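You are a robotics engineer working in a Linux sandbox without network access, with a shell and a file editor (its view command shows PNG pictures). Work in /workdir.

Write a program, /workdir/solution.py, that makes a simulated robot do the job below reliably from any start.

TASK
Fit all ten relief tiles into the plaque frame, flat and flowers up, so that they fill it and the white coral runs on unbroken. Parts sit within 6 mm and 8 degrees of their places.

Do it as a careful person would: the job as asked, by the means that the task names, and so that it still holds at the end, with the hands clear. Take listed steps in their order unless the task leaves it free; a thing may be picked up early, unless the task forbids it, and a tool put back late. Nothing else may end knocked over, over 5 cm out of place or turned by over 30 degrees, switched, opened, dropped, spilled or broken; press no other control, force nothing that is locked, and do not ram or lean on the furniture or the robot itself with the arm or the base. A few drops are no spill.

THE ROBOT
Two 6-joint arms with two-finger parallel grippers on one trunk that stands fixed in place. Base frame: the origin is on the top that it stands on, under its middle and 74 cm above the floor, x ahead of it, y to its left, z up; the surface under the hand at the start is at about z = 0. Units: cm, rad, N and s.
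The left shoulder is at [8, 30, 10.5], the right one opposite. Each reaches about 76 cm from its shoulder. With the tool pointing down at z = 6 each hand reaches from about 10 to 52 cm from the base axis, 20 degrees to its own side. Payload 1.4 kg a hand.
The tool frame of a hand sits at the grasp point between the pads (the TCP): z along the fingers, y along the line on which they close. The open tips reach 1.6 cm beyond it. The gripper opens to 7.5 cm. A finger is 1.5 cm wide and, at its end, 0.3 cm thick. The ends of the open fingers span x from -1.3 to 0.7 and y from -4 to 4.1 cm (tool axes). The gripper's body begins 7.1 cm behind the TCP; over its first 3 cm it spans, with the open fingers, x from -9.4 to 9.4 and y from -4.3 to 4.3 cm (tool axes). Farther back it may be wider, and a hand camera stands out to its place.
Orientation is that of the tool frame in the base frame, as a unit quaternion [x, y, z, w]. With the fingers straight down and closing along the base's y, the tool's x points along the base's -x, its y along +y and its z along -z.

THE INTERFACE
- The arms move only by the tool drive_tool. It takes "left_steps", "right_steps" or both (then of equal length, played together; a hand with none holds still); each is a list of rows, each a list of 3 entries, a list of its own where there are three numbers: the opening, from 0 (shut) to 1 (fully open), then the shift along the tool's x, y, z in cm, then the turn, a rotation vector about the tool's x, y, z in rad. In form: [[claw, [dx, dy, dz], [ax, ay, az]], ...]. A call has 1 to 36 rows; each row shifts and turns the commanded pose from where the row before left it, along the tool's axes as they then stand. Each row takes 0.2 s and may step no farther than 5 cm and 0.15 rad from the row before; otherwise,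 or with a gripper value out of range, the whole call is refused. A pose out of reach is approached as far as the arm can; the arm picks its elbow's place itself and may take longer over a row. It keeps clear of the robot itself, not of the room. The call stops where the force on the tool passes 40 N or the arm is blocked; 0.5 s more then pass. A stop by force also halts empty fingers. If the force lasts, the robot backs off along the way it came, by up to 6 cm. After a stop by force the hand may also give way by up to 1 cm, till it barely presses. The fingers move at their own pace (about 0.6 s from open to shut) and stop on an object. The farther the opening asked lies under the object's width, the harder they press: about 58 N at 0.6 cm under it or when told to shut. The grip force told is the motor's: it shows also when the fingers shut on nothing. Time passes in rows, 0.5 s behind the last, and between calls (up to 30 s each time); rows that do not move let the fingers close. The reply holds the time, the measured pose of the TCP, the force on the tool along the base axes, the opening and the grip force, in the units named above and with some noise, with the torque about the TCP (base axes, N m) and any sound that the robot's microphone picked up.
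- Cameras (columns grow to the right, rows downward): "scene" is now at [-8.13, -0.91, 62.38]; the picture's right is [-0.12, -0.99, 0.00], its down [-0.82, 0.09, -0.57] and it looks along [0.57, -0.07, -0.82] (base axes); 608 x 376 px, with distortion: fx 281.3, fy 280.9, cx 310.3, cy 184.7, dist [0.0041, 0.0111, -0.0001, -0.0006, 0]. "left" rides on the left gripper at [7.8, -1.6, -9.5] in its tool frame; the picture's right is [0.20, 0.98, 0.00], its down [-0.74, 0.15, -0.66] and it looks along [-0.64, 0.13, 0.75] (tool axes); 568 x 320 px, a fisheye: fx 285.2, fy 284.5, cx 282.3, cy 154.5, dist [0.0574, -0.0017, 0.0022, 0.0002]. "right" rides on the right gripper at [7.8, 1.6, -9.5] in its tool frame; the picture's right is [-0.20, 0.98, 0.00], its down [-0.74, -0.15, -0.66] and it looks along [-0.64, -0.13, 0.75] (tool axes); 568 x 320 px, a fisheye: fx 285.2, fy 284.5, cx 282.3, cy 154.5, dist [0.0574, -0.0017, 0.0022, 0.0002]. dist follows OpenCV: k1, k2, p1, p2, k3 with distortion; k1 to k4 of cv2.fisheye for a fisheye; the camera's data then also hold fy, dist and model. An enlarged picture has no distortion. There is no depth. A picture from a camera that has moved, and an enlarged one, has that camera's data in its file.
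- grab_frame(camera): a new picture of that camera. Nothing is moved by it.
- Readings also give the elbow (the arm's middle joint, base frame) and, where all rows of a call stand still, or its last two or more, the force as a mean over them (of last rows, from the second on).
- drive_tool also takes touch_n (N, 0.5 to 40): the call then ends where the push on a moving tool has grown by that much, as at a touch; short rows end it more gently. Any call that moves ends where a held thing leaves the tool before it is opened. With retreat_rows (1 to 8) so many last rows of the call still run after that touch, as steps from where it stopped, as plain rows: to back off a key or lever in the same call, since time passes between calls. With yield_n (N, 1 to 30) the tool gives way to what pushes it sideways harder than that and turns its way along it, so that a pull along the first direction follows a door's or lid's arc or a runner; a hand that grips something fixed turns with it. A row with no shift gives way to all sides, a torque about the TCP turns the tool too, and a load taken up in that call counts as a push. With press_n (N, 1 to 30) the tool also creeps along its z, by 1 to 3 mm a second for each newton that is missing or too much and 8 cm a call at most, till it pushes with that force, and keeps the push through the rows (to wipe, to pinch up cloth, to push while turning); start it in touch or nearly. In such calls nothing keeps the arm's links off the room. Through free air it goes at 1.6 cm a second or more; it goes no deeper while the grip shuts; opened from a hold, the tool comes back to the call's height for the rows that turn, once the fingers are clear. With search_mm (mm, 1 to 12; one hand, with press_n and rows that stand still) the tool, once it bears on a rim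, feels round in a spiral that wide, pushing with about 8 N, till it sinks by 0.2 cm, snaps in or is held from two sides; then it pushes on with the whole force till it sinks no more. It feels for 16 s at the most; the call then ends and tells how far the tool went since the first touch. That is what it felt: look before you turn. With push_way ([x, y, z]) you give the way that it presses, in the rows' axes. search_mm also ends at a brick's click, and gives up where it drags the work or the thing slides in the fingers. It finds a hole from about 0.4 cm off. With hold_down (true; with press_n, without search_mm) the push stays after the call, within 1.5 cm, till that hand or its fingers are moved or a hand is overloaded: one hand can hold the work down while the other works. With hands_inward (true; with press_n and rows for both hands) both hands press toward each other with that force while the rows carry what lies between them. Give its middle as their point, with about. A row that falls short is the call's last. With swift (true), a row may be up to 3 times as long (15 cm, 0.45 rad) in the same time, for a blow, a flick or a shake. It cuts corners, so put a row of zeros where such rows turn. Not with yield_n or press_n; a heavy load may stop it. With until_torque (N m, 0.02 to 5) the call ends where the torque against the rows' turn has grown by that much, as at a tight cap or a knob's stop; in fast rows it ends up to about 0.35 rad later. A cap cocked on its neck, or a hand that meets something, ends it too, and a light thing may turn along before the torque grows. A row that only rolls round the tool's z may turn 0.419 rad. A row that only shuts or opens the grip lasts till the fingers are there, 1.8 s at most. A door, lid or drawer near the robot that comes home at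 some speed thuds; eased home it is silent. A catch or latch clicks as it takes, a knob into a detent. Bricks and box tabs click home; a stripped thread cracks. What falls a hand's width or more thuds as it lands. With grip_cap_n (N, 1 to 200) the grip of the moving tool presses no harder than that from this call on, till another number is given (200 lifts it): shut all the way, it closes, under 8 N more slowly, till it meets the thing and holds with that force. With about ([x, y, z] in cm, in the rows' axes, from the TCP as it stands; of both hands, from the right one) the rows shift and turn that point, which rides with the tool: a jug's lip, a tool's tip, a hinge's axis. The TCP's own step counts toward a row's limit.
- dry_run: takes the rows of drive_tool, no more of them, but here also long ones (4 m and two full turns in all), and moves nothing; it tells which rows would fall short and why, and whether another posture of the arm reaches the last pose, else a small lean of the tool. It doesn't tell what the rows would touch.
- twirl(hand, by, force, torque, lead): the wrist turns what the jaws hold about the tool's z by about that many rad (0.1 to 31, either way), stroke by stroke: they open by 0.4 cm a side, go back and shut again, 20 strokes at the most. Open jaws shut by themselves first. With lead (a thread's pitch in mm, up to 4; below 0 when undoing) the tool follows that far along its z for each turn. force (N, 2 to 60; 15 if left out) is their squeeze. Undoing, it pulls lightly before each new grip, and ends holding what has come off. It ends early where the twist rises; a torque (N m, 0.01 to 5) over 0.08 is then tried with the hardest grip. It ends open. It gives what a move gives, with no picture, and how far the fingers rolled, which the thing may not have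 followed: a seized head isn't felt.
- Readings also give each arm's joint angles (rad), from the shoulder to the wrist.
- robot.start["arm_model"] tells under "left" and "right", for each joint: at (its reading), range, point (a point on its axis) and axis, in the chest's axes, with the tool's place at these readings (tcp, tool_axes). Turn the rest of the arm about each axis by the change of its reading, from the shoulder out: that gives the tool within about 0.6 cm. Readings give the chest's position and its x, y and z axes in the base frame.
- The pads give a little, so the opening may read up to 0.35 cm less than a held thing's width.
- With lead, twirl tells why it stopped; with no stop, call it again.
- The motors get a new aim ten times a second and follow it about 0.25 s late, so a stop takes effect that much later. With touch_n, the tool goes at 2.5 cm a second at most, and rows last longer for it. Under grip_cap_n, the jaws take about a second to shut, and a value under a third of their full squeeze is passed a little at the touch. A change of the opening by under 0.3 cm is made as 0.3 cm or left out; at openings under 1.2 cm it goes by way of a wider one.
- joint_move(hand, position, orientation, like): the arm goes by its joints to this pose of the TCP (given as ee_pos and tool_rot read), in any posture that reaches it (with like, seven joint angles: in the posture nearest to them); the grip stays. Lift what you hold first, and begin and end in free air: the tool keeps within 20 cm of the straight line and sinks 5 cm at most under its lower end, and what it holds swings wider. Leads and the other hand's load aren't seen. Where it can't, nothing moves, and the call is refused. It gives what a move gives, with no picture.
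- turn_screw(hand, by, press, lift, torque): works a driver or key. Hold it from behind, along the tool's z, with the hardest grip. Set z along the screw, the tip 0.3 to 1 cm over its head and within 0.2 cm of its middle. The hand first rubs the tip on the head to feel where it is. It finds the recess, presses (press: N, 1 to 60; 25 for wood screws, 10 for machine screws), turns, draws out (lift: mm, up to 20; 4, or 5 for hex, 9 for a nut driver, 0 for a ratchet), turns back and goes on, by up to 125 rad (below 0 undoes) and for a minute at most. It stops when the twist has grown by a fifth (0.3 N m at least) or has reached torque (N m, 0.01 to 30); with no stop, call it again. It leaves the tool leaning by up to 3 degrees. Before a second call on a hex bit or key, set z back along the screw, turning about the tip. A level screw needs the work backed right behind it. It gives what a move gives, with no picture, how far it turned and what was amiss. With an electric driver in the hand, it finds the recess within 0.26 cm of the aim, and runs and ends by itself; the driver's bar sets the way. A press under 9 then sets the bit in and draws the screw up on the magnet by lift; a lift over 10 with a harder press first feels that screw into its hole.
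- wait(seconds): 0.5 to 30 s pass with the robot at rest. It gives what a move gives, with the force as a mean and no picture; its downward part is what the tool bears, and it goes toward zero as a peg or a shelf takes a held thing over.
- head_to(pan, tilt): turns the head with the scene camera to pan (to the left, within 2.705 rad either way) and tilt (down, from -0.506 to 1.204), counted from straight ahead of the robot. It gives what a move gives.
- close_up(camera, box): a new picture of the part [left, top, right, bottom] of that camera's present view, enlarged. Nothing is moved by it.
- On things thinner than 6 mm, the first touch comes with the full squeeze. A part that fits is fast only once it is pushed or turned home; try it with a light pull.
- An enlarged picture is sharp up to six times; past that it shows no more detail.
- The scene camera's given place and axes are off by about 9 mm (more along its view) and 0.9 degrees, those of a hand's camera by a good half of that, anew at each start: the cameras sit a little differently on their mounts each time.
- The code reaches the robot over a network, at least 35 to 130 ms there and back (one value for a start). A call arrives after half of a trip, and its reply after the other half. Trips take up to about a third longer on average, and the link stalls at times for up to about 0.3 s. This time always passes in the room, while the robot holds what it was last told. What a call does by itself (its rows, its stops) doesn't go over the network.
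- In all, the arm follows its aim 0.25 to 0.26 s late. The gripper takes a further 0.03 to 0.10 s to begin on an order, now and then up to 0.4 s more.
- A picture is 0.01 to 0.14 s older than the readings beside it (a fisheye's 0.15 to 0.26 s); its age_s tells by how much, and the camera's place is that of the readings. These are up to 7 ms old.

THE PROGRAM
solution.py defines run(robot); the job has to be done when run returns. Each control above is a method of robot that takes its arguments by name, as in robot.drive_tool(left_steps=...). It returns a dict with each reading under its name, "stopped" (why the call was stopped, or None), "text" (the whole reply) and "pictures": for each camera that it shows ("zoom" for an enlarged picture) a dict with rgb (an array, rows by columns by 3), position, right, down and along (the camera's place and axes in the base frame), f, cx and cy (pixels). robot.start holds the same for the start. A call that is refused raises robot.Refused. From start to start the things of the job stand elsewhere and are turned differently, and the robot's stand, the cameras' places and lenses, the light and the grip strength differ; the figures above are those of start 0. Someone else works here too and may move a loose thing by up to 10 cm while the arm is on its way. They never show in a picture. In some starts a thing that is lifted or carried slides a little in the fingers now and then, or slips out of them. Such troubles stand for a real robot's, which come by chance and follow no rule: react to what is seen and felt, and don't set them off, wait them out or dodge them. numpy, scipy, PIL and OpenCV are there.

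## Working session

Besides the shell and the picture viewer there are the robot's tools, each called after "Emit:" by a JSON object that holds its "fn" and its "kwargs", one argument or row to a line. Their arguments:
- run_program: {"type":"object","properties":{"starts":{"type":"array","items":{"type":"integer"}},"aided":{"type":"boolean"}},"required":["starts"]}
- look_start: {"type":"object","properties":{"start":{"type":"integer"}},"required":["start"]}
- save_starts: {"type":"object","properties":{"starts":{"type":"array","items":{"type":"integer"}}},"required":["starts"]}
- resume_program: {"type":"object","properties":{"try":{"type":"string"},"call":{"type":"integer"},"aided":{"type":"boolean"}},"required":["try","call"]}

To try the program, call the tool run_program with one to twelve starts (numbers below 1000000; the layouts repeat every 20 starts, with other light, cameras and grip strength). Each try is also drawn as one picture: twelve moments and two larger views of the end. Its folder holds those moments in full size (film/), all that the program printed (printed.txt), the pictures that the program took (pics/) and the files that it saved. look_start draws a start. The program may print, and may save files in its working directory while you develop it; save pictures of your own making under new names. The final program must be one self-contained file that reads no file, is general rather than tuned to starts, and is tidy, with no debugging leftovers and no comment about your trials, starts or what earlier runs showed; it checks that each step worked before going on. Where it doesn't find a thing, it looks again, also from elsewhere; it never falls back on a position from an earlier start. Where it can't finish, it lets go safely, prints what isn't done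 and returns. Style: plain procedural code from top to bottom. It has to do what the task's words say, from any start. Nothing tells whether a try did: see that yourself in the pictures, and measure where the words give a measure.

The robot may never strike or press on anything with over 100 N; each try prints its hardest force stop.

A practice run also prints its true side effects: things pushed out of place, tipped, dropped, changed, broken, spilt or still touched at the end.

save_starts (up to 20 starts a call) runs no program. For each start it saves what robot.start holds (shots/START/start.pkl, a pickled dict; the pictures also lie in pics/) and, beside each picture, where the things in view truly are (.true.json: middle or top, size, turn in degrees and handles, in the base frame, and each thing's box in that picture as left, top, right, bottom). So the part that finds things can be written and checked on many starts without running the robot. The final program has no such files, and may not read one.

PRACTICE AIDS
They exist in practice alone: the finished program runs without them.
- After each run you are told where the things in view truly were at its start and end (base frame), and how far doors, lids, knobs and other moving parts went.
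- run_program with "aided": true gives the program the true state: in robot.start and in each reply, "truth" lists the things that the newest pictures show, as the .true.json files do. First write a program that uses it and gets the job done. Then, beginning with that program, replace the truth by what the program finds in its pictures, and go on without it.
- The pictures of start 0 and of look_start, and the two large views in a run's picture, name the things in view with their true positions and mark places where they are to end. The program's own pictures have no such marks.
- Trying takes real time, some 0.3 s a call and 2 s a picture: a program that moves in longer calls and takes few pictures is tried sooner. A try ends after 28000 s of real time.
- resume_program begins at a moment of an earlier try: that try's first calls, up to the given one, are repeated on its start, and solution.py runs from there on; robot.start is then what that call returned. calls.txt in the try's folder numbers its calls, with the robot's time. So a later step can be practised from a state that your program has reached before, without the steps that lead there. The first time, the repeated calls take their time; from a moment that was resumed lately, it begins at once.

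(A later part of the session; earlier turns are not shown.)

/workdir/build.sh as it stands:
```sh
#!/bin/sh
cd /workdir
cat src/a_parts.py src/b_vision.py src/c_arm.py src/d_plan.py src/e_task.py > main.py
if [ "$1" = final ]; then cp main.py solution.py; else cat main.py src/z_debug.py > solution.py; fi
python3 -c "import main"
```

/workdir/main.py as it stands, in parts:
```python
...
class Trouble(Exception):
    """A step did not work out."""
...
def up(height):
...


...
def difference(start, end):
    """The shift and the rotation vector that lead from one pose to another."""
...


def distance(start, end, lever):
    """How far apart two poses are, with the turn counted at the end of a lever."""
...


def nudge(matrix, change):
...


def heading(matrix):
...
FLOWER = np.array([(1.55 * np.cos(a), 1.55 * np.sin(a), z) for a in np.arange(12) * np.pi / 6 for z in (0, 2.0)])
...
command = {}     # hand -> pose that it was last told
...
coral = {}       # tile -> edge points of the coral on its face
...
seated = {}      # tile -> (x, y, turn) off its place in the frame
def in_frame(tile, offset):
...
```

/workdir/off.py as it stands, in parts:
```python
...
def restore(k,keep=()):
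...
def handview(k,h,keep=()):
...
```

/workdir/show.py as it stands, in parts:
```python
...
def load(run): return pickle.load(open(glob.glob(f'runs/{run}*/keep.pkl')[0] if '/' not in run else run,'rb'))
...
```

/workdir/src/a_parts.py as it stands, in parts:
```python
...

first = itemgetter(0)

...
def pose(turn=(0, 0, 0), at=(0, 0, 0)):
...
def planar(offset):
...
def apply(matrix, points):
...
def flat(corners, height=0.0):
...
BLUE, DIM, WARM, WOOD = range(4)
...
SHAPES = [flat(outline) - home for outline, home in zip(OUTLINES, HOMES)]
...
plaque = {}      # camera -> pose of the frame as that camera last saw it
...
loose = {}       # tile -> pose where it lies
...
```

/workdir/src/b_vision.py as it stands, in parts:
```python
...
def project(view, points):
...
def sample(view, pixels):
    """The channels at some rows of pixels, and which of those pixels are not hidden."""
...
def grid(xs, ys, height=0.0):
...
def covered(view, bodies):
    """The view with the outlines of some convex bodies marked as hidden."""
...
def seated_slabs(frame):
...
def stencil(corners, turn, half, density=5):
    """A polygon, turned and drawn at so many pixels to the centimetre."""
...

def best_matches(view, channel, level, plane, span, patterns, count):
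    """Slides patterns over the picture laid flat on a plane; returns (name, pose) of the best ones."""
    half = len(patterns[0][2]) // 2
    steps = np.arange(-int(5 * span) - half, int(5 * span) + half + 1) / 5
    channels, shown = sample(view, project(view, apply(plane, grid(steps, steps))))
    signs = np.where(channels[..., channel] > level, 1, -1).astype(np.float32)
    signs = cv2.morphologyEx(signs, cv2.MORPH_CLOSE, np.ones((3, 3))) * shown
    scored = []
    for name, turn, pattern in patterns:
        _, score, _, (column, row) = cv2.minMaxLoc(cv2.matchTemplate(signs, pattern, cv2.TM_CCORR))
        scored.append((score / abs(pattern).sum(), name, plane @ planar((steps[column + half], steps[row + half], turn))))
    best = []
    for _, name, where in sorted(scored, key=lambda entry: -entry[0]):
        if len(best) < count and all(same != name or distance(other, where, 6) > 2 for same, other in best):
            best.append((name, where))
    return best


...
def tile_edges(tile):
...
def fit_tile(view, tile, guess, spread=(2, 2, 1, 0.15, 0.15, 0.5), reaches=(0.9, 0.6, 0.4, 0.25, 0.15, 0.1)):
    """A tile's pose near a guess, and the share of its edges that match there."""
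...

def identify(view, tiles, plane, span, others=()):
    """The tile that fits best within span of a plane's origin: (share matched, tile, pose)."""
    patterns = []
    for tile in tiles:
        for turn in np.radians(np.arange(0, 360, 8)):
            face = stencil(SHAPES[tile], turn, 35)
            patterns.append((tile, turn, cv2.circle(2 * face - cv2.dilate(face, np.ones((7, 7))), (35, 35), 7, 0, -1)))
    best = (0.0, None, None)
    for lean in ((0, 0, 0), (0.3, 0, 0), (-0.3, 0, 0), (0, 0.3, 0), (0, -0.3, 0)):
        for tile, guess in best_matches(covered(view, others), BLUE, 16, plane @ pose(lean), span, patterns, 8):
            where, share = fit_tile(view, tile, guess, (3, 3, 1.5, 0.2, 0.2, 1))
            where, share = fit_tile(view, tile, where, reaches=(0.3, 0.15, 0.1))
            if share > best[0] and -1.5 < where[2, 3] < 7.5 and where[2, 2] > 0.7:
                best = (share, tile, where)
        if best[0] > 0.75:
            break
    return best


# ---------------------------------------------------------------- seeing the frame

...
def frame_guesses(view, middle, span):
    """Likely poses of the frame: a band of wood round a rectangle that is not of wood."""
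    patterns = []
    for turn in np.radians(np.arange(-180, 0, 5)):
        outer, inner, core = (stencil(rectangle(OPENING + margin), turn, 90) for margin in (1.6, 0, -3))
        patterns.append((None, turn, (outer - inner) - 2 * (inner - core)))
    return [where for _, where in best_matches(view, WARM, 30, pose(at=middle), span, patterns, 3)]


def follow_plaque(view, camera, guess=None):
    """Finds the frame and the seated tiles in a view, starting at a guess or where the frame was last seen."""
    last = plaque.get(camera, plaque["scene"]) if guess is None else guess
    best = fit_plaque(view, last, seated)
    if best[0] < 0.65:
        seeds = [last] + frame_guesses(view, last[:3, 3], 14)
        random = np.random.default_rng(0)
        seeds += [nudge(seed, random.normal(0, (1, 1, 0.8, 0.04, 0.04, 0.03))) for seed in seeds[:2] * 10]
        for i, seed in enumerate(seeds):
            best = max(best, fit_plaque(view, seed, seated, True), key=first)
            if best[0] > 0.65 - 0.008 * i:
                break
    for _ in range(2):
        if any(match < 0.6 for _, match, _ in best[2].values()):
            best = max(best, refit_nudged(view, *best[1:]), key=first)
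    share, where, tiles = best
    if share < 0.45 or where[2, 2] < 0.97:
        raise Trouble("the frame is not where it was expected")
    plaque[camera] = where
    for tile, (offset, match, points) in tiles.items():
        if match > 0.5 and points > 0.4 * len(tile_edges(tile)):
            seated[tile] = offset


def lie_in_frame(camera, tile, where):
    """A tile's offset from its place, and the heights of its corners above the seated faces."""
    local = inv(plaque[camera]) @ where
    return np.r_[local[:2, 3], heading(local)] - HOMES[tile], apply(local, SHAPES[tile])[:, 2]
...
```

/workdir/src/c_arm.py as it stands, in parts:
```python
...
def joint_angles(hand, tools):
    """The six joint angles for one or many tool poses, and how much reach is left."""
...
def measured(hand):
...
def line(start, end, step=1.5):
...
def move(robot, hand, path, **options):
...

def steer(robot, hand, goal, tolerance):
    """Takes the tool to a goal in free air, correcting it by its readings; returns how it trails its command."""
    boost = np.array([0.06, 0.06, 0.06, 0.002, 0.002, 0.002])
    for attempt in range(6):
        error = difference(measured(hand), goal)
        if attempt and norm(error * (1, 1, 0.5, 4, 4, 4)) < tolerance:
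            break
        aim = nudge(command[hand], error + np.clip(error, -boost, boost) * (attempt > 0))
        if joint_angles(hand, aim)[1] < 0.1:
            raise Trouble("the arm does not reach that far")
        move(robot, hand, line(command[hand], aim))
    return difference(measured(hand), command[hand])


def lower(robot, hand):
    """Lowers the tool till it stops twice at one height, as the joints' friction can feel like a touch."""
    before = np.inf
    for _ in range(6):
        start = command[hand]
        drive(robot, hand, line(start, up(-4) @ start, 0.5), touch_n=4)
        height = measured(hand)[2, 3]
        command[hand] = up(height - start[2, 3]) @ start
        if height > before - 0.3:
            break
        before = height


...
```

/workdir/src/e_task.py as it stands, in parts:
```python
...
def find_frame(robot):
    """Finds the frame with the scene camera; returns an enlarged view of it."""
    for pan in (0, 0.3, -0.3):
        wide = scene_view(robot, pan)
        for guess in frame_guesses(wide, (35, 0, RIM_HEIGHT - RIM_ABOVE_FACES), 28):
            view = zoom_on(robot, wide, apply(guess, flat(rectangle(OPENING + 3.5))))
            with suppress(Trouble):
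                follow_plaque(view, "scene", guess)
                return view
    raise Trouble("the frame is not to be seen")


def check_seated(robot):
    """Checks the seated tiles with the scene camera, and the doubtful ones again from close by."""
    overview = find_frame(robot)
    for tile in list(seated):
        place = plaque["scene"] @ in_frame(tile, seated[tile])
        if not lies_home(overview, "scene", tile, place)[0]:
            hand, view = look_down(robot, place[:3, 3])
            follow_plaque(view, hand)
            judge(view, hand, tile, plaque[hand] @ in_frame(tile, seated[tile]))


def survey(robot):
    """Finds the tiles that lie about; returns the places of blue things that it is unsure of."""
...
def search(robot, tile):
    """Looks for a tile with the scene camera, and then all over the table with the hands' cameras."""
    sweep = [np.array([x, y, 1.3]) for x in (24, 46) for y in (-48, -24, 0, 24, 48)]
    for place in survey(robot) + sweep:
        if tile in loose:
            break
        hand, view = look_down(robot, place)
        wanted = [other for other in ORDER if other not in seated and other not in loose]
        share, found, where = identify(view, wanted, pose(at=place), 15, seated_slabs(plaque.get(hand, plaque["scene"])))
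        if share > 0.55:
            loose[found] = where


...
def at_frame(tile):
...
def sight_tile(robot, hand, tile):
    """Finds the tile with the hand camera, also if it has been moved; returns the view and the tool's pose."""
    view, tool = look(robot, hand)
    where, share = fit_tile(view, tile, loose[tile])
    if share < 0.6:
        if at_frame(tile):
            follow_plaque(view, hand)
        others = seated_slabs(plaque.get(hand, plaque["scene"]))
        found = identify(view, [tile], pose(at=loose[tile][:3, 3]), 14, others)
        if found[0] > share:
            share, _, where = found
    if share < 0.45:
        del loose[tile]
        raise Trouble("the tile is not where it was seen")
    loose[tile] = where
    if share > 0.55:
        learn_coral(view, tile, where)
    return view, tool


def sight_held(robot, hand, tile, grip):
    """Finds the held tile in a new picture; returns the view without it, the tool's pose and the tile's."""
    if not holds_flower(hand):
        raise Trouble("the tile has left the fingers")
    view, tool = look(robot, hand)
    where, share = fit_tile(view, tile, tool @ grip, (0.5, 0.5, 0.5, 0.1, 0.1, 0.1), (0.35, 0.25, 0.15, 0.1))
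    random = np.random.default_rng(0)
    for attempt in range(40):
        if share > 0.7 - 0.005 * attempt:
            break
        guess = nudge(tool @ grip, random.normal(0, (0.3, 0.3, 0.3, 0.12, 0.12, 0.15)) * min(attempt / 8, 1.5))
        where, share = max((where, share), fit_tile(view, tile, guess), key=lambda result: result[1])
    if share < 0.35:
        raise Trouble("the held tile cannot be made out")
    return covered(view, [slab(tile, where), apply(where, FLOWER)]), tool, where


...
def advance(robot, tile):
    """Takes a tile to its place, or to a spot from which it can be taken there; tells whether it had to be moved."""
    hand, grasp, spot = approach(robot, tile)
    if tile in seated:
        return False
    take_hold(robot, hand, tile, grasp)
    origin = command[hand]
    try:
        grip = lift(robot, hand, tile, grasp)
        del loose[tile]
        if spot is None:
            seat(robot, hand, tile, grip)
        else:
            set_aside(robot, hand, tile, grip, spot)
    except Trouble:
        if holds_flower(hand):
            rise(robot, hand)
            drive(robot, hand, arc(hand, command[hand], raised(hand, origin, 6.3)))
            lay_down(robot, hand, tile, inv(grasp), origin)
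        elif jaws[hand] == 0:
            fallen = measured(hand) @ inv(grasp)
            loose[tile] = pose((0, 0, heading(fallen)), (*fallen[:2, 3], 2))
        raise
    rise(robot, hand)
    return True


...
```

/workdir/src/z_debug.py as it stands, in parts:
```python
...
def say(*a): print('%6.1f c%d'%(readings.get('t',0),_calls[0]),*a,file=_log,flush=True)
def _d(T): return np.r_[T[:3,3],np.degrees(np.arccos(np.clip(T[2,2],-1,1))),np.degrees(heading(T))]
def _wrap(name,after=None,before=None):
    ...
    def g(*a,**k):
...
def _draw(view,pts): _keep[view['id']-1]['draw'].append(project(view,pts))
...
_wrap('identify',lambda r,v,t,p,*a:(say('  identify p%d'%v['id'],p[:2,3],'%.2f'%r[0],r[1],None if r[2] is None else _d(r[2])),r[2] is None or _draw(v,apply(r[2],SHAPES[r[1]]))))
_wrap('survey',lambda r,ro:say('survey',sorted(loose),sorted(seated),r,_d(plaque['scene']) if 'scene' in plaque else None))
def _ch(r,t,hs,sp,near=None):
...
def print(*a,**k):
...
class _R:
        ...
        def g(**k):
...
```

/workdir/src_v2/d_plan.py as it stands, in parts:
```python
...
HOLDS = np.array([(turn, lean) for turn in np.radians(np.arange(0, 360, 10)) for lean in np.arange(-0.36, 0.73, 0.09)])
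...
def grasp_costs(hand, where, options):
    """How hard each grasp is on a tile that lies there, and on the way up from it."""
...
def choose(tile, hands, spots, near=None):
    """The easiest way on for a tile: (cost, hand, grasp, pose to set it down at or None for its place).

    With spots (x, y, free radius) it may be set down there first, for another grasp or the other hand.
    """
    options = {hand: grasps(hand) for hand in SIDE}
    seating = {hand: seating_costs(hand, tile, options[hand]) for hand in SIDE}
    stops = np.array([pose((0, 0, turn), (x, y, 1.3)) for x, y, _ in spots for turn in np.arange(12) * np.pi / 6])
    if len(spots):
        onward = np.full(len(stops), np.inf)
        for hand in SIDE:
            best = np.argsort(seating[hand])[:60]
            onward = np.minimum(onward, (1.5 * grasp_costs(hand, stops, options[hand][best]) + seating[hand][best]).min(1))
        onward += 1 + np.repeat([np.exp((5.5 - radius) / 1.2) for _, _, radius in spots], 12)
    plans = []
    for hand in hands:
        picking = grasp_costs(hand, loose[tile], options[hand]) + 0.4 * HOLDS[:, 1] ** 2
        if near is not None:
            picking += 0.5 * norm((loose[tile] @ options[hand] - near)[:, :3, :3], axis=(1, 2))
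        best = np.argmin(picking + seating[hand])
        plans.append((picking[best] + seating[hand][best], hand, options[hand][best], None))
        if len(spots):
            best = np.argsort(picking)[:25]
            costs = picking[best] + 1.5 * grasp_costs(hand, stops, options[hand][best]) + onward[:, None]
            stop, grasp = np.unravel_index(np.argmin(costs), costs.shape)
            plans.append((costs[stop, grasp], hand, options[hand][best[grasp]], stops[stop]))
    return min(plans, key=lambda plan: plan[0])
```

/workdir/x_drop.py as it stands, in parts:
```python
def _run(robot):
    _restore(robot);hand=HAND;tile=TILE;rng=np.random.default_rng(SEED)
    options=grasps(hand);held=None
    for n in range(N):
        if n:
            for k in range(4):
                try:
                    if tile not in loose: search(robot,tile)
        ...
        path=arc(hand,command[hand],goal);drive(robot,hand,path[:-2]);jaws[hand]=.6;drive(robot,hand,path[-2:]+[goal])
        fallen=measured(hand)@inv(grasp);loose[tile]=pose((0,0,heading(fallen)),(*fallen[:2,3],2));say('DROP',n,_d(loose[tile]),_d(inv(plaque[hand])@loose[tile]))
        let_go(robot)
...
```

View /workdir/pics/a.png

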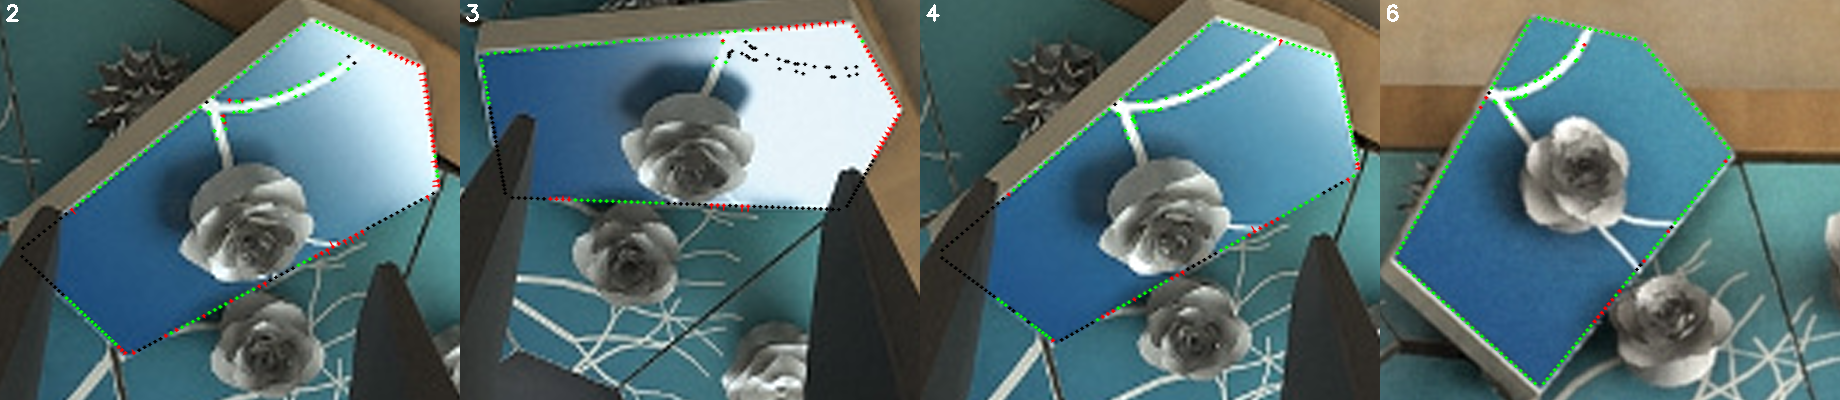

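```bash
cd /workdir && cat > ed.py <<'E'
def sub(path,pairs):
    s=open(path).read()
    for a,b in pairs:
        if isinstance(a,tuple):
            i=s.index(a[0]);j=s.index(a[1],i) if a[1] else len(s);s=s[:i]+b+s[j:]
        else:
            assert s.count(a)==1,(a,s.count(a));s=s.replace(a,b)
    open(path,'w').write(s)
E
grep -E "identify|sight 3|lookover" runs/010_start4/log.txt | awk '$1>743 && $1<800' | cut -c1-150; python3 - <<'E'
from ed import sub
sub('src/b_vision.py',[
(('def best_matches','    best = []'),'''def signs(channel):
    """Plus and minus one, with thin lines closed over."""
    return cv2.morphologyEx(np.where(channel > 0, 1, -1).astype(np.float32), cv2.MORPH_CLOSE, np.ones((3, 3)))[..., None]


def edge_field(channels):
    """Per pixel, the colour edge's doubled direction as a vector, and its strength from 0 to 1."""
    dy, dx = np.gradient(channels[..., [BLUE, DIM]], axis=(0, 1))
    field = np.stack([dx * dx - dy * dy, 2 * dx * dy, dx * dx + dy * dy], -1).sum(2)
    return cv2.GaussianBlur(field / (field[..., 2:] + 12), (0, 0), 0.7)


def best_matches(view, feature, planes, span, patterns, count):
    """Slides patterns over a feature of the picture laid flat on some planes; returns (name, pose) of the best."""
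    half = len(patterns[0][2]) // 2
    steps = np.arange(-int(5 * span) - half, int(5 * span) + half + 1) / 5
    scored = []
    for plane in planes:
        channels, shown = sample(view, project(view, apply(plane, grid(steps, steps))))
        image = feature(channels) * shown[..., None]
        for name, turn, pattern in patterns:
            _, score, _, (column, row) = cv2.minMaxLoc(cv2.matchTemplate(image, pattern, cv2.TM_CCORR))
            where = plane @ planar((steps[column + half], steps[row + half], turn))
            scored.append((score / abs(pattern).sum(), name, where))
'''),
("sorted(scored, key=lambda entry: -entry[0])","sorted(scored, key=first, reverse=True)"),
('''        for tile, guess in best_matches(covered(view, others), BLUE, 16, plane @ pose(lean), span, patterns, 8):
''','''        for tile, guess in best_matches(covered(view, others), lambda channels: signs(channels[..., BLUE] - 16),
                                        [plane @ pose(lean)], span, patterns, 8):
'''),
('''    return [where for _, where in best_matches(view, WARM, 30, pose(at=middle), span, patterns, 3)]
''','''    matches = best_matches(view, lambda channels: signs(channels[..., WARM] - 30), [pose(at=middle)], span, patterns, 3)
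    return [where for _, where in matches]
'''),
('''# ---------------------------------------------------------------- seeing the frame''','''def pick_out(view, tile, place, span, depths):
    """Finds a tile that may lie aslant on others, by its edges and the plain face between them: (share, pose)."""
    edges, patterns = tile_edges(tile), []
    for turn in np.radians(np.arange(0, 360, 8)):
        column, row = np.round(5 * apply(planar((0, 0, turn)), edges[:, :3])[:, :2] + 35).astype(int).T
        doubled = 2 * (np.arctan2(edges[:, 4], edges[:, 3]) + turn)
        pattern = np.zeros((71, 71, 3), np.float32)
        np.add.at(pattern, (row, column), flat(-np.c_[np.cos(doubled), np.sin(doubled)]) / len(edges))
        plain = cv2.circle(stencil(SHAPES[tile], turn, 35), (35, 35), 11, 0, -1)
        plain[row, column] = 0
        plain = cv2.erode(plain, np.ones((3, 3)))
        pattern[..., 2] = -0.5 * plain / max(plain.sum(), 50)
        patterns.append((tile, turn, pattern))
    sight = (place - view["pose"][:3, 3]) / norm(place - view["pose"][:3, 3])
    leans = [lean for lean in 0.18 * grid(range(-3, 4), range(-3, 4)).reshape(-1, 3) if norm(lean) < 0.58]
    planes = [pose(lean, place + depth * sight) for lean in leans for depth in depths]
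    fits = []
    for _, guess in best_matches(view, edge_field, planes, span, patterns, 25):
        where, _ = fit_tile(view, tile, guess, (1, 1, 1, 0.15, 0.15, 0.2), (0.4, 0.3, 0.2, 0.15))
        where, share = fit_tile(view, tile, where, reaches=(0.2, 0.15, 0.1))
        fits.append((share * lies_plausibly(where), where))
    return max(fits, key=first)


# ---------------------------------------------------------------- seeing the frame'''),
("if share > best[0] and -1.5 < where[2, 3] < 7.5 and where[2, 2] > 0.7:","if share > best[0] and lies_plausibly(where):"),
("def identify(",'''def lies_plausibly(where):
    return -1.5 < where[2, 3] < 8 and where[2, 2] > 0.65


def identify('''),
])
sub('src/e_task.py',[
(("    where, share = fit_tile(view, tile, loose[tile])","    if share < 0.45:"),'''    where, share = max(fit_tile(view, tile, loose[tile]),
                       fit_tile(view, tile, loose[tile], reaches=(0.4, 0.25, 0.15, 0.1)), key=second)
    place = loose[tile][:3, 3]
    if share < 0.6:
        if at_frame(tile):
            follow_plaque(view, hand)
        found = identify(view, [tile], pose(at=place), 14, seated_slabs(plaque.get(hand, plaque["scene"])))
        if found[0] > share:
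            share, _, where = found
    if share < 0.6 and tile in coral:
        share, where = max((share, where), pick_out(view, tile, place, 7, (-2.5, 0, 2.5)), key=first)
'''),
('''    for place in survey(robot) + sweep:
''','''    unsure = survey(robot)
    if tile not in loose and tile in coral:
        share, where = pick_out(find_frame(robot), tile, plaque["scene"][:3, 3] + (0, 0, 2), 16, (-2, 2))
        if share > 0.55:
            loose[tile] = where
    for place in unsure + sweep:
'''),
("key=lambda result: result[1])","key=second)"),
("(*fallen[:2, 3], 2))","(*fallen[:2, 3], 3))"),
])
sub('src/a_parts.py',[("first = itemgetter(0)","first, second = itemgetter(0), itemgetter(1)")])
sub('src/d_plan.py',[("key=lambda plan: plan[0]","key=first")])
sub('src/z_debug.py',[("_wrap('survey'","_wrap('pick_out',lambda r,v,t,p,*a:(say('  pickout p%d'%v['id'],p,'%.2f'%r[0],_d(r[1])),_draw(v,apply(r[1],SHAPES[t]))))\n_wrap('survey'")])
E
sed -i 's/(\*fallen\[:2,3\],2)/(*fallen[:2,3],3)/' x_drop.py; python3 mkexp.py 010_start3 180 x_drop.py "HAND,TILE,SEED,N='left',3,2,9" && python3 - <<'E'
from off import *
import time
K=load('012')
for i in (2,3,6):
    v=handview(K[i-1],'left')[0] if i<6 else restore(K[i-1]);t=time.time()
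    s,w=pick_out(v,3,loose[3][:3,3]+(0,0,1),7,(-2.5,0,2.5)) if i<6 else pick_out(v,3,plaque['scene'][:3,3]+(0,0,2),16,(-2,2));print(s,w[:3,3],time.time()-t)
E
```

```text
 750.8 c572   identify p174 [29.94  7.75] 0.85 0 [ 25.63   6.94   1.13   1.19 -89.75]
 750.8 c573   identify p175 [45.23 46.57] 0.92 3 [ 45.03  46.16   1.65   0.48 138.05]
 750.8 c580   identify p178 [33.25 24.36] 0.46 0 [ 34.65  20.57   2.09  16.02 174.03]
 772.6 c583   sight 3 p179 share 0.94/1 [ 43.23  46.     1.37   0.74 139.41] in tips [-1.17  2.22  8.1 ] F [1.0, 0.8, 0.8] 45
 775.0 c586   sight 3 p180 share 0.89/1 [ 43.12  46.22   1.5    0.51 139.67] in tips [-0.9  -0.33  3.22] F [-0.1, 0.0, 0.0] 45
 776.9 c589   sight 3 p181 share 0.91/1 [ 43.15  46.16   1.44   0.62 139.69] in tips [-0.77  0.    0.73] F [0.7, -1.5, 0.8] 48
 778.2 c592   sight 3 p182 share 0.89/1 [ 43.15  46.18   1.47   0.67 139.62] in tips [-0.73  0.02  0.46] F [-0.1, -0.1, 0.8] 49
0.7869978050304862 [40.25  2.92  3.65] 11.843760251998901
0.6496509404757573 [39.9   2.75  3.58] 12.396793842315674
0.9477247047301284 [43.07  4.49  4.63] 15.334763526916504
```

Emit:
{"fn": "resume_program", "kwargs": {
  "try": "010_start3",
  "call": 581
}}

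```text
start 3: the program ran to its end; ended at 1020 s after 73 calls; force stops 0; side effects: none; picture: runs/013_start3/film.png
truly, at the start (base frame, cm): plaque frame middle [35.0, 6.0, 1.2], turned -90.0 degrees; relief tile middle [23.3, 43.9, 2.4], turned -6.0 degrees; relief tile middle [23.8, 29.1, 2.2], turned -114.0 degrees; relief tile middle [37.0, 35.0, 2.4], turned -65.0 degrees; relief tile middle [36.1, 53.2, 1.2], turned 101.0 degrees; relief tile middle [54.0, 28.6, 2.1], turned -178.0 degrees; relief tile middle [20.6, -17.9, 2.2], turned 44.0 degrees; relief tile middle [18.8, -36.0, 2.4], turned -96.0 degrees; relief tile middle [32.8, -27.3, 2.4], turned -128.0 degrees; relief tile middle [51.4, -20.5, 2.0], turned 112.0 degrees; relief tile middle [49.2, -39.3, 1.8], turned -15.0 degrees; second tile board middle [34.3, -25.2, 0.5], turned -86.0 degrees; tile board middle [36.0, 36.0, 0.5], turned -90.0 degrees
truly, at the end (base frame, cm): plaque frame middle [35.0, 6.0, 1.2], turned -90.0 degrees; relief tile middle [30.2, 1.8, 2.6], turned -90.0 degrees; relief tile middle [39.5, 15.2, 2.4], turned -90.0 degrees; relief tile middle [33.6, 6.5, 2.6], turned -90.0 degrees; relief tile middle [30.8, 12.0, 4.1], turned -121.0 degrees; relief tile middle [38.6, 10.5, 2.6], turned -90.0 degrees; relief tile middle [29.5, 9.8, 2.4], turned -90.0 degrees; relief tile middle [39.0, -3.7, 2.6], turned -90.0 degrees; relief tile middle [31.4, 14.6, 2.6], turned -90.0 degrees; relief tile middle [40.6, 5.3, 2.6], turned -90.0 degrees; relief tile middle [38.6, 1.2, 2.4], turned -90.0 degrees; second tile board middle [34.3, -25.2, 0.5], turned -86.0 degrees; tile board middle [36.0, 36.0, 0.5], turned -90.0 degrees
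```

```bash
cd /workdir; grep -v -E "plaque|steer|choose|  lie|home" runs/013_start3/log.txt | cut -c1-150 | head -90
```

```text
 763.2 c5 DROP 0 [  28.     11.31    3.      0.   -127.14] [ -6.63  -6.6    1.56   2.22 -38.34]
 769.1 c8   identify p2 [28.   11.31] 0.59 3 [ 28.76   3.64   6.39  20.96 -91.11]
 769.1 c8   pickout p2 [28.   11.31  3.  ] 0.63 [  30.66   10.77   -0.81   30.66 -111.84]
 769.1 c8   sight 3 p2 share 0.64/132 [  30.66   10.77   -0.81   30.66 -111.84] in tips [-3.44  0.57 11.81] F [-2.4, 1.6, -1.0] 37
 783.9 c11   identify p3 [30.66 10.77] 0.47 3 [  28.8    -0.88   -0.63   22.3  -177.61]
 783.9 c11   pickout p3 [30.66 10.77 -0.81] 0.54 [  30.26   10.47    2.91   21.99 -119.32]
 783.9 c11   sight 3 p3 share 0.54/132 [  30.26   10.47    2.91   21.99 -119.32] in tips [-0.54  0.26  4.3 ] F [-2.8, 2.1, -1.1] 37
 798.4 c14   identify p4 [30.26 10.47] 0.49 3 [28.68  2.65  4.08 17.18 -6.23]
 798.4 c14   pickout p4 [30.26 10.47  2.91] 0.59 [  30.67   10.32    3.83   25.81 -119.18]
 798.4 c14   sight 3 p4 share 0.61/132 [  30.67   10.32    3.83   25.81 -119.18] in tips [-1.42  2.5   6.47] F [3.0, -1.6, 0.9] 37
 798.4 c14   judge left 3 p4 share 0.61/133 NO
 813.4 c17   identify p5 [30.67 10.32] 0.54 3 [ 38.6   -2.99   3.92   4.07 -95.21]
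 813.4 c17   pickout p5 [30.67 10.32  3.83] 0.55 [  30.71   10.47    3.88   25.28 -118.97]
 813.4 c17   sight 3 p5 share 0.58/132 [  30.72   10.48    3.93   26.32 -119.21] in tips [-0.61  0.16  3.07] F [-0.7, -0.5, 1.2] 37
 831.3 c21   STOP left the arm fell short [-0.32 -1.5   0.94 -0.07  0.01  0.01] [-0.34  0.18  1.99  0.84 -0.37  0.25]
 831.3 c21 TROUBLE the arm fell short
 834.4 c25   identify p6 [30.72 10.48] 0.48 3 [  28.47    3.35    4.6    18.41 -178.01]
 834.4 c25   pickout p6 [30.72 10.48  3.93] 0.65 [  30.68   10.28    3.83   24.79 -120.4 ]
 834.4 c25   sight 3 p6 share 0.65/132 [  30.68   10.28    3.83   24.79 -120.4 ] in tips [-0.5   1.67  6.89] F [0.7, 0.9, -1.3] 37
 834.4 c25   judge left 3 p6 share 0.65/133 NO
 850.9 c29   identify p7 [30.66 10.29] 0.64 3 [ 38.66  -3.43   3.66   3.89 -95.77]
 850.9 c29   sight 3 p7 share 0.64/82 [ 38.66  -3.43   3.66   3.89 -95.77] in tips [-10.35 -11.23   8.78] F [-1.7, 1.0, 0.0] 96
 850.9 c29 TROUBLE the tile has been moved
 860.9 c31   STOP left the arm fell short [ 2.14  2.34  2.12  0.08 -0.02 -0.05] [ 2.3   0.55  1.15  1.25 -0.   -0.  ]
 873.4 c35   identify p8 [38.66 -3.43] 0.59 3 [ 39.69  -4.25   4.08  19.88 -95.79]
 873.4 c35   pickout p8 [38.66 -3.43  3.66] 0.62 [ 39.83  -4.59   6.58  32.62 -98.13]
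 873.4 c35   sight 3 p8 share 0.62/132 [ 39.83  -4.59   6.58  32.62 -98.13] in tips [0.46 1.18 4.66] F [2.5, 2.0, 1.6] 96
 889.9 c38   identify p9 [39.83 -4.59] 0.55 3 [ 38.67  -4.89   7.01  24.67 -83.04]
 889.9 c38   pickout p9 [39.83 -4.59  6.58] 0.63 [ 39.89  -4.91   5.02  27.01 -96.11]
 889.9 c38   sight 3 p9 share 0.63/132 [ 39.89  -4.91   5.02  27.01 -96.11] in tips [-3.74  3.02  8.23] F [2.0, 2.7, 1.4] 96
 908.3 c41   identify p10 [39.89 -4.91] 0.38 3 [ 37.3   -4.33   5.53  20.67 -86.66]
 908.3 c41   pickout p10 [39.89 -4.91  5.02] 0.44 [ 38.92  -4.36   2.16  26.22 -94.66]
 908.3 c41 TROUBLE the tile is not where it was seen
 933.3 c51   identify p13 [36.66 -2.6 ] 0.49 3 [ 40.67  -2.7    0.73  18.6  104.94]
 933.3 c52   identify p14 [28.16  4.11] 0.33 3 [29.74  3.92  1.51 27.37  8.63]
 933.3 c53   identify p15 [28.5  19.25] 0.30 3 [ 29.32  16.91   2.53  21.71 -27.06]
 933.3 c57   identify p17 [46.78  3.23] 0.35 3 [ 45.9   -3.6    1.26  14.39 101.08]
 933.3 c58   identify p18 [33.65 -0.25] 0.34 3 [30.93  3.1   2.49 30.63  8.55]
 933.3 c58 survey [] [0, 1, 2, 4, 5, 6, 7, 8, 9] [array([36.66, -2.6 ,  1.3 ]), array([28.16,  4.11,  1.3 ]), array([28.5 , 19.25,  1.3 ]), array([46.
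 933.3 c62   pickout p20 [36.65  7.62  5.05] 0.60 [ 39.75  -2.35   5.01  13.24 -91.  ]
 977.2 c66   identify p21 [39.75 -2.35] 0.56 3 [  32.88    9.15    6.49   16.63 -123.94]
 977.2 c66   pickout p21 [39.75 -2.35  5.01] 0.57 [ 39.68  -4.12   3.58  14.48 -94.68]
 977.2 c66   sight 3 p21 share 0.57/132 [ 39.68  -4.12   3.58  14.48 -94.68] in tips [1.49 3.27 8.57] F [-2.5, -2.1, -2.1] 108
 977.2 c66   judge right 3 p21 share 0.69/133 NO
 994.3 c69   identify p22 [39.69 -4.14] 0.48 3 [ 39.48  -4.44   4.02  28.97 -81.56]
 994.3 c69   pickout p22 [39.69 -4.14  3.62] 0.59 [ 39.52  -4.36   3.3   19.55 -96.35]
 994.3 c69   sight 3 p22 share 0.59/132 [ 39.52  -4.36   3.3   19.55 -96.35] in tips [-1.19  0.42  3.79] F [-1.0, -2.2, 0.3] 108
1007.2 c72   identify p23 [39.52 -4.36] 0.50 3 [ 39.03  -4.63   3.76  26.32 -82.21]
1007.2 c72   pickout p23 [39.52 -4.36  3.3 ] 0.60 [41.1   2.78  1.97 29.1   0.1 ]
1007.2 c72   sight 3 p23 share 0.60/132 [41.1   2.78  1.97 29.1   0.1 ] in tips [-5.63 -5.94  3.98] F [-0.4, 1.1, 0.6] 108
1007.2 c72 TROUBLE the tile has been moved
1019.9 c73 GAVE UP
```

```bash
cd /workdir && cat > crop.py <<'E'
import sys,cv2,numpy as np
from show import load,image
K=load(sys.argv[1]);x0,y0,x1,y1=map(int,sys.argv[2].split(','));n=int(sys.argv[3]);ims=[];z=1850/n/(x1-x0)
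for a in sys.argv[4:]:
    k=K[int(a.rstrip('n'))-1];M=np.array([[z,0,-x0*z],[0,z,-y0*z]]);im=cv2.warpAffine(image(k)[...,::-1],M,(int(z*(x1-x0)),int(z*(y1-y0))),flags=cv2.INTER_CUBIC)
    if not a.endswith('n'):
        for p in k['draw'][-1:]: cv2.polylines(im,[np.round(np.clip((p-(x0,y0))*z,-9000,9000)*16).astype(np.int32)],True,(0,0,255),1,cv2.LINE_AA,4)
    cv2.putText(im,a,(5,18),0,.6,(255,255,255),2);ims.append(im)
while len(ims)%n: ims.append(ims[0]*0)
cv2.imwrite('pics/a.png',np.vstack([np.hstack(ims[i:i+n]) for i in range(0,len(ims),n)]))
E
python3 crop.py 013 250,220,620,540 3 2 3n 4n 5 6n 7
```

```text
(no output)
```

View /workdir/pics/a.png

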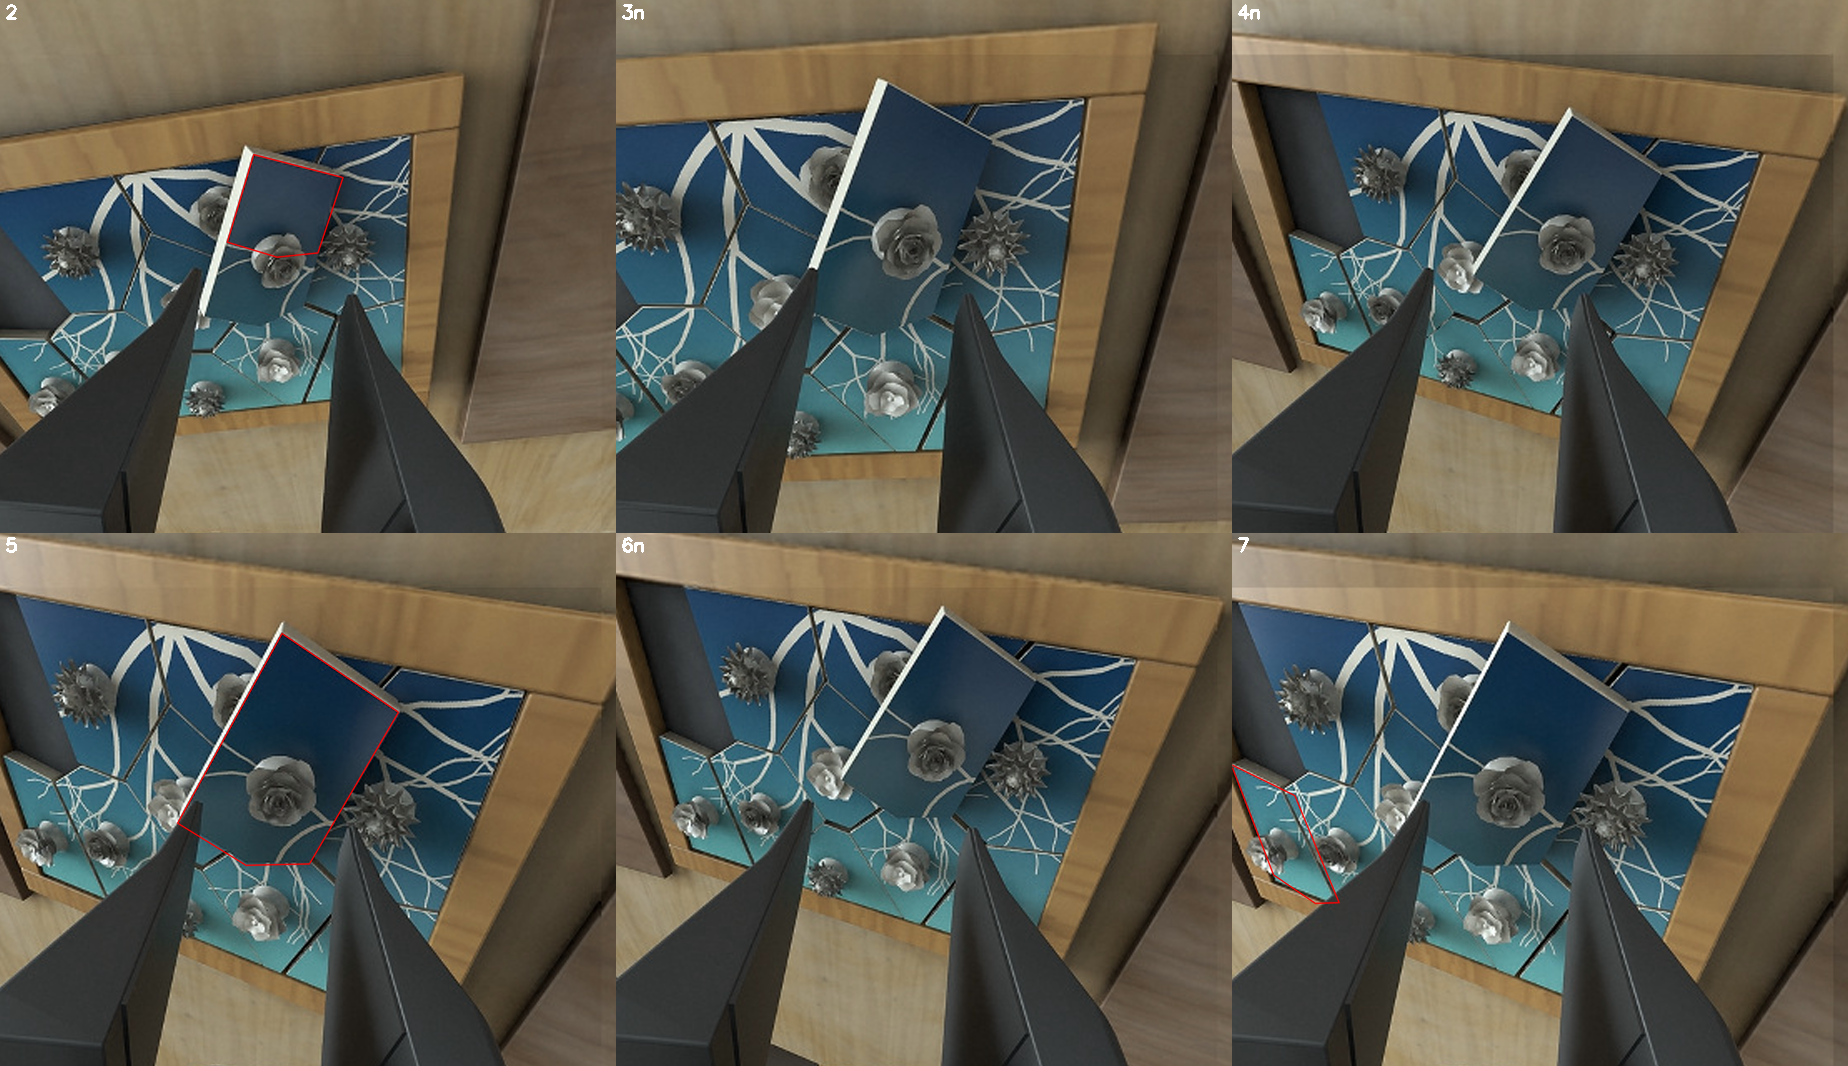

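```bash
cd /workdir && python3 - <<'E'
from ed import sub
sub('src/b_vision.py',[
(('def pick_out','# ---------------------------------------------------------------- seeing the frame'),'''def edge_pattern(tile, turn):
    """What edge_field gives for a tile: its outline and coral, a busy flower, and a plain face between them."""
    edges = tile_edges(tile)
    column, row = np.round(5 * apply(planar((0, 0, turn)), edges[:, :3])[:, :2] + 35).astype(int).T
    doubled = 2 * (np.arctan2(edges[:, 4], edges[:, 3]) + turn)
    pattern = np.zeros((71, 71, 3), np.float32)
    np.add.at(pattern, (row, column), flat(-np.c_[np.cos(doubled), np.sin(doubled)]) / len(edges))
    plain = cv2.circle(stencil(SHAPES[tile], turn, 35), (35, 35), 11, 0, -1)
    plain[row, column] = 0
    plain = cv2.erode(plain, np.ones((3, 3)))
    pattern[..., 2] = cv2.circle(-0.5 * plain / max(plain.sum(), 50), (35, 35), 5, 0.003, -1)
    return pattern


def likeness(view, tile, where):
    """How well the view fits a tile at that pose, with a flower in its middle that is neither blue nor wood."""
    steps = np.arange(-35, 36) / 5
    channels, shown = sample(view, project(view, apply(where, grid(steps, steps))))
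    flower = (shown & (channels[..., BLUE] < 10) & (channels[..., WARM] < 30))[31:40, 31:40].mean()
    return flower * np.sum(edge_field(channels) * shown[..., None] * edge_pattern(tile, 0))


def pick_out(view, tile, guess, span, depths):
    """Finds a tile whose coral is known, also where it lies aslant on others: (share matched, pose)."""
    patterns = [(tile, turn, edge_pattern(tile, turn)) for turn in np.radians(np.arange(0, 360, 8))]
    sight = guess[:3, 3] - view["pose"][:3, 3]
    leans = [lean for lean in 0.18 * grid(range(-3, 4), range(-3, 4)).reshape(-1, 3) if norm(lean) < 0.58]
    planes = [pose(lean, guess[:3, 3] + depth * sight / norm(sight)) for lean in leans for depth in depths]
    fits = []
    for _, where in [(tile, guess)] + best_matches(view, edge_field, planes, span, patterns, 30):
        where, _ = fit_tile(view, tile, where, (1, 1, 1, 0.15, 0.15, 0.2), (0.4, 0.3, 0.2, 0.15))
        where, share = fit_tile(view, tile, where, reaches=(0.2, 0.15, 0.1))
        fits.append((share * likeness(view, tile, where) * lies_plausibly(where), share, where))
    global FITS; FITS=fits
    score, share, where = max(fits, key=first)
    return share * (score > 0.12), where


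'''),
('''    """Finds the frame and the seated tiles in a view, starting at a guess or where the frame was last seen."""''',
'''    """Finds the frame and the seated tiles, from a guess or where it was last seen; returns the view less their flowers."""'''),
('''            seated[tile] = offset


def lie_in_frame''','''            seated[tile] = offset
    return covered(view, [apply(where @ in_frame(tile, offset), FLOWER * (0.8, 0.8, 1))
                          for tile, (offset, match, _) in tiles.items() if match > 0.6])


def lie_in_frame'''),
])
E
./build.sh; cat > po.py <<'E'
from dbg import *
cv2.setNumThreads(1)
def _d(T): return np.r_[T[:3,3],np.degrees(np.arccos(np.clip(T[2,2],-1,1))),np.degrees(heading(T))]
run,tile,h=sys.argv[1],int(sys.argv[2]),sys.argv[3];K=load(run);restore(K[int(sys.argv[4])-1]);co=dict(coral);g=loose[tile].copy();g[2,3]=3
for i in map(int,sys.argv[4:]):
    k=K[i-1];hand=image(k).shape[0]>400
    v=handview(k,h)[0] if hand else restore(k);coral.update(co);c=h if hand else 'scene'
    v=follow_plaque(v,c)
    s,w=pick_out(v,tile,g,7,(-2.5,0,2.5)) if hand else pick_out(v,tile,plaque[c]@up(2),16,(-2,2))
    F=sorted(main.FITS,key=first,reverse=True)
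    print(run,i,'%.2f sh %.2f'%F[0][:2],_d(inv(plaque[c])@w),'others',' '.join('%.2f/%.2f/%.1f'%(f[0],f[1],distance(f[2],w,5)) for f in [f for f in F if distance(f[2],w,5)>1][:4]),flush=True)
E
export OMP_NUM_THREADS=1 OPENBLAS_NUM_THREADS=1; (python3 po.py 012 3 left 2 3 4 6; python3 po.py 013 3 left 2 7 20) > o1.txt 2>&1 & python3 po.py 013 3 left 2 3 4 5 6 8 > o2.txt 2>&1; wait; cat o1.txt o2.txt
```

```text
012 2 0.38 sh 0.79 [  3.     6.     1.8   28.56 -32.03] others 0.24/0.53/3.4 0.23/0.52/3.3 0.20/0.51/2.8 0.20/0.51/3.3
012 3 0.33 sh 0.65 [  2.98   6.     1.81  28.47 -32.68] others 0.24/0.57/1.2 0.23/0.51/14.8 0.21/0.49/14.6 0.18/0.50/3.5
012 4 0.43 sh 0.84 [  2.98   6.02   2.02  28.67 -31.51] others 0.26/0.57/3.5 0.24/0.54/3.4 0.22/0.52/5.5 0.20/0.45/1.9
012 6 0.79 sh 0.95 [  2.93   6.57   1.29  29.19 -31.11] others 0.31/0.54/4.2 0.20/0.43/15.2 0.15/0.37/14.9 0.15/0.30/2.5
013 2 0.36 sh 0.56 [ -5.68  -4.29   1.82  24.47 -29.83] others 0.26/0.43/1.5 0.26/0.56/1.3 0.24/0.50/1.7 0.19/0.47/5.2
013 7 0.34 sh 0.56 [ -5.69  -4.31   1.78  23.18 -30.74] others 0.17/0.42/3.5 0.15/0.42/3.6 0.10/0.49/2.2 0.10/0.34/5.3
013 20 0.39 sh 0.61 [ -5.8   -4.01   1.43  23.64 -30.5 ] others 0.34/0.56/2.3 0.34/0.58/3.8 0.25/0.51/1.6 0.20/0.39/6.9
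013 2 0.36 sh 0.56 [ -5.68  -4.29   1.82  24.47 -29.83] others 0.26/0.43/1.5 0.26/0.56/1.3 0.24/0.50/1.7 0.19/0.47/5.2
013 3 0.29 sh 0.53 [ -5.69  -4.35   1.7   24.78 -30.63] others 0.23/0.50/1.3 0.21/0.51/3.9 0.18/0.48/3.1 0.17/0.42/4.3
013 4 0.35 sh 0.53 [ -5.51  -4.12   1.17  22.69 -30.71] others 0.30/0.58/3.3 0.29/0.49/1.9 0.28/0.49/1.8 0.25/0.54/1.7
013 5 0.32 sh 0.56 [ -5.65  -4.3    1.78  23.91 -29.88] others 0.19/0.42/1.5 0.17/0.41/3.6 0.12/0.36/4.4 0.09/0.37/5.1
013 6 0.33 sh 0.52 [ -5.72  -4.34   1.84  23.97 -30.74] others 0.29/0.49/1.5 0.27/0.54/3.6 0.27/0.54/3.6 0.19/0.42/3.4
Traceback (most recent call last):
  File "/workdir/po.py", line 8, in <module>
    v=follow_plaque(v,c)
  File "/workdir/main.py", line 534, in follow_plaque
    raise Trouble("the frame is not where it was expected")
main.Trouble: the frame is not where it was expected
```

```bash
cd /workdir && python3 - <<'E'
from ed import sub
sub('src/b_vision.py',[("    global FITS; FITS=fits\n",""),("(score > 0.12)","(score > 0.24)"),
('''    """Finds the frame and the seated tiles, from a guess or where it was last seen; returns the view less their flowers."""''',
'''    """Finds the frame and the seated tiles, starting at a guess or where the frame was last seen.

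    Returns the view with the flowers hidden of those tiles that it shows well.
    """''')])
sub('src/e_task.py',[
(("    place = loose[tile][:3, 3]\n","    if share < 0.45:"),'''    among_others = at_frame(tile) and tile in coral
    if share < 0.6 and not among_others:
        others = seated_slabs(plaque.get(hand, plaque["scene"]))
        found, _, there = identify(view, [tile], pose(at=loose[tile][:3, 3]), 14, others)
        share, where = max((share, where), (found, there), key=first)
    if among_others and share < 0.7:
        share, where = pick_out(follow_plaque(view, hand), tile, loose[tile], 7, (-2.5, 0, 2.5))
    elif share < 0.5 and tile in coral:
        share, where = max((share, where), pick_out(view, tile, loose[tile], 7, (-2.5, 0, 2.5)), key=first)
'''),
("    if share > 0.55:\n        learn_coral","    if share > 0.55 and not among_others:\n        learn_coral"),
("pick_out(find_frame(robot), tile, plaque[\"scene\"][:3, 3] + (0, 0, 2), 16, (-2, 2))\n        if share > 0.55:","pick_out(find_frame(robot)[1], tile, plaque[\"scene\"] @ up(2), 16, (-2, 2))\n        if share > 0.45:"),
('''                follow_plaque(view, "scene", guess)
                return view
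''','''                return view, follow_plaque(view, "scene", guess)
'''),
("returns an enlarged view of it.","returns an enlarged view of it, with and without its flowers."),
("overview = find_frame(robot)","overview, _ = find_frame(robot)"),
])
sub('src/c_arm.py',[(('def steer','def lower'),'''def steer(robot, hand, goal, tolerance):
    """Takes the tool to a goal in free air, correcting it by its readings; returns how it trails its command."""
    boost = np.array([0.06, 0.06, 0.06, 0.002, 0.002, 0.002])
    aim = planned = nudge(command[hand], difference(measured(hand), goal))
    for _ in range(6):
        if joint_angles(hand, aim)[1] < 0.1:
            raise Trouble("the arm does not reach that far")
        move(robot, hand, line(command[hand], aim))
        error = difference(measured(hand), goal)
        aim = nudge(aim, error + np.clip(error, -boost, boost))
        if norm(error * (1, 1, 0.5, 4, 4, 4)) < tolerance or distance(planned, aim, 10) > 1.3:
            break
    return difference(measured(hand), command[hand])


''')])
sub('src/d_plan.py',[("        picking = grasp_costs(hand, loose[tile], options[hand]) + 0.4 * HOLDS[:, 1] ** 2\n",
"        tools = loose[tile] @ options[hand]\n        picking = grasp_costs(hand, loose[tile], options[hand]) + 0.4 * HOLDS[:, 1] ** 2 + 4 * tools[:, 2, 1] ** 2\n"),
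("norm((loose[tile] @ options[hand] - near)[:, :3, :3]","norm((tools - near)[:, :3, :3]")])
sub('src/z_debug.py',[("say('  pickout p%d'%v['id'],p,","say('  pickout p%d'%v['id'],p[:3,3],")])
E
grep -n "def sight_tile" -A28 src/e_task.py; python3 mkexp.py 010_start3 180 x_drop.py "HAND,TILE,SEED,N='left',3,2,7"; python3 -c "import solution"
```

```text
116:def sight_tile(robot, hand, tile):
117-    """Finds the tile with the hand camera, also if it has been moved; returns the view and the tool's pose."""
118-    view, tool = look(robot, hand)
119-    where, share = max(fit_tile(view, tile, loose[tile]),
120-                       fit_tile(view, tile, loose[tile], reaches=(0.4, 0.25, 0.15, 0.1)), key=second)
121-    among_others = at_frame(tile) and tile in coral
122-    if share < 0.6 and not among_others:
123-        others = seated_slabs(plaque.get(hand, plaque["scene"]))
124-        found, _, there = identify(view, [tile], pose(at=loose[tile][:3, 3]), 14, others)
125-        share, where = max((share, where), (found, there), key=first)
126-    if among_others and share < 0.7:
127-        share, where = pick_out(follow_plaque(view, hand), tile, loose[tile], 7, (-2.5, 0, 2.5))
128-    elif share < 0.5 and tile in coral:
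129-        share, where = max((share, where), pick_out(view, tile, loose[tile], 7, (-2.5, 0, 2.5)), key=first)
130-    if share < 0.45:
131-        del loose[tile]
132-        raise Trouble("the tile is not where it was seen")
133-    loose[tile] = where
134-    if share > 0.55 and not among_others:
135-        learn_coral(view, tile, where)
136-    return view, tool
137-
138-
139-def sight_held(robot, hand, tile, grip):
140-    """Finds the held tile in a new picture; returns the view without it, the tool's pose and the tile's."""
141-    if not holds_flower(hand):
142-        raise Trouble("the tile has left the fingers")
143-    view, tool = look(robot, hand)
144-    where, share = fit_tile(view, tile, tool @ grip, (0.5, 0.5, 0.5, 0.1, 0.1, 0.1), (0.35, 0.25, 0.15, 0.1))
```

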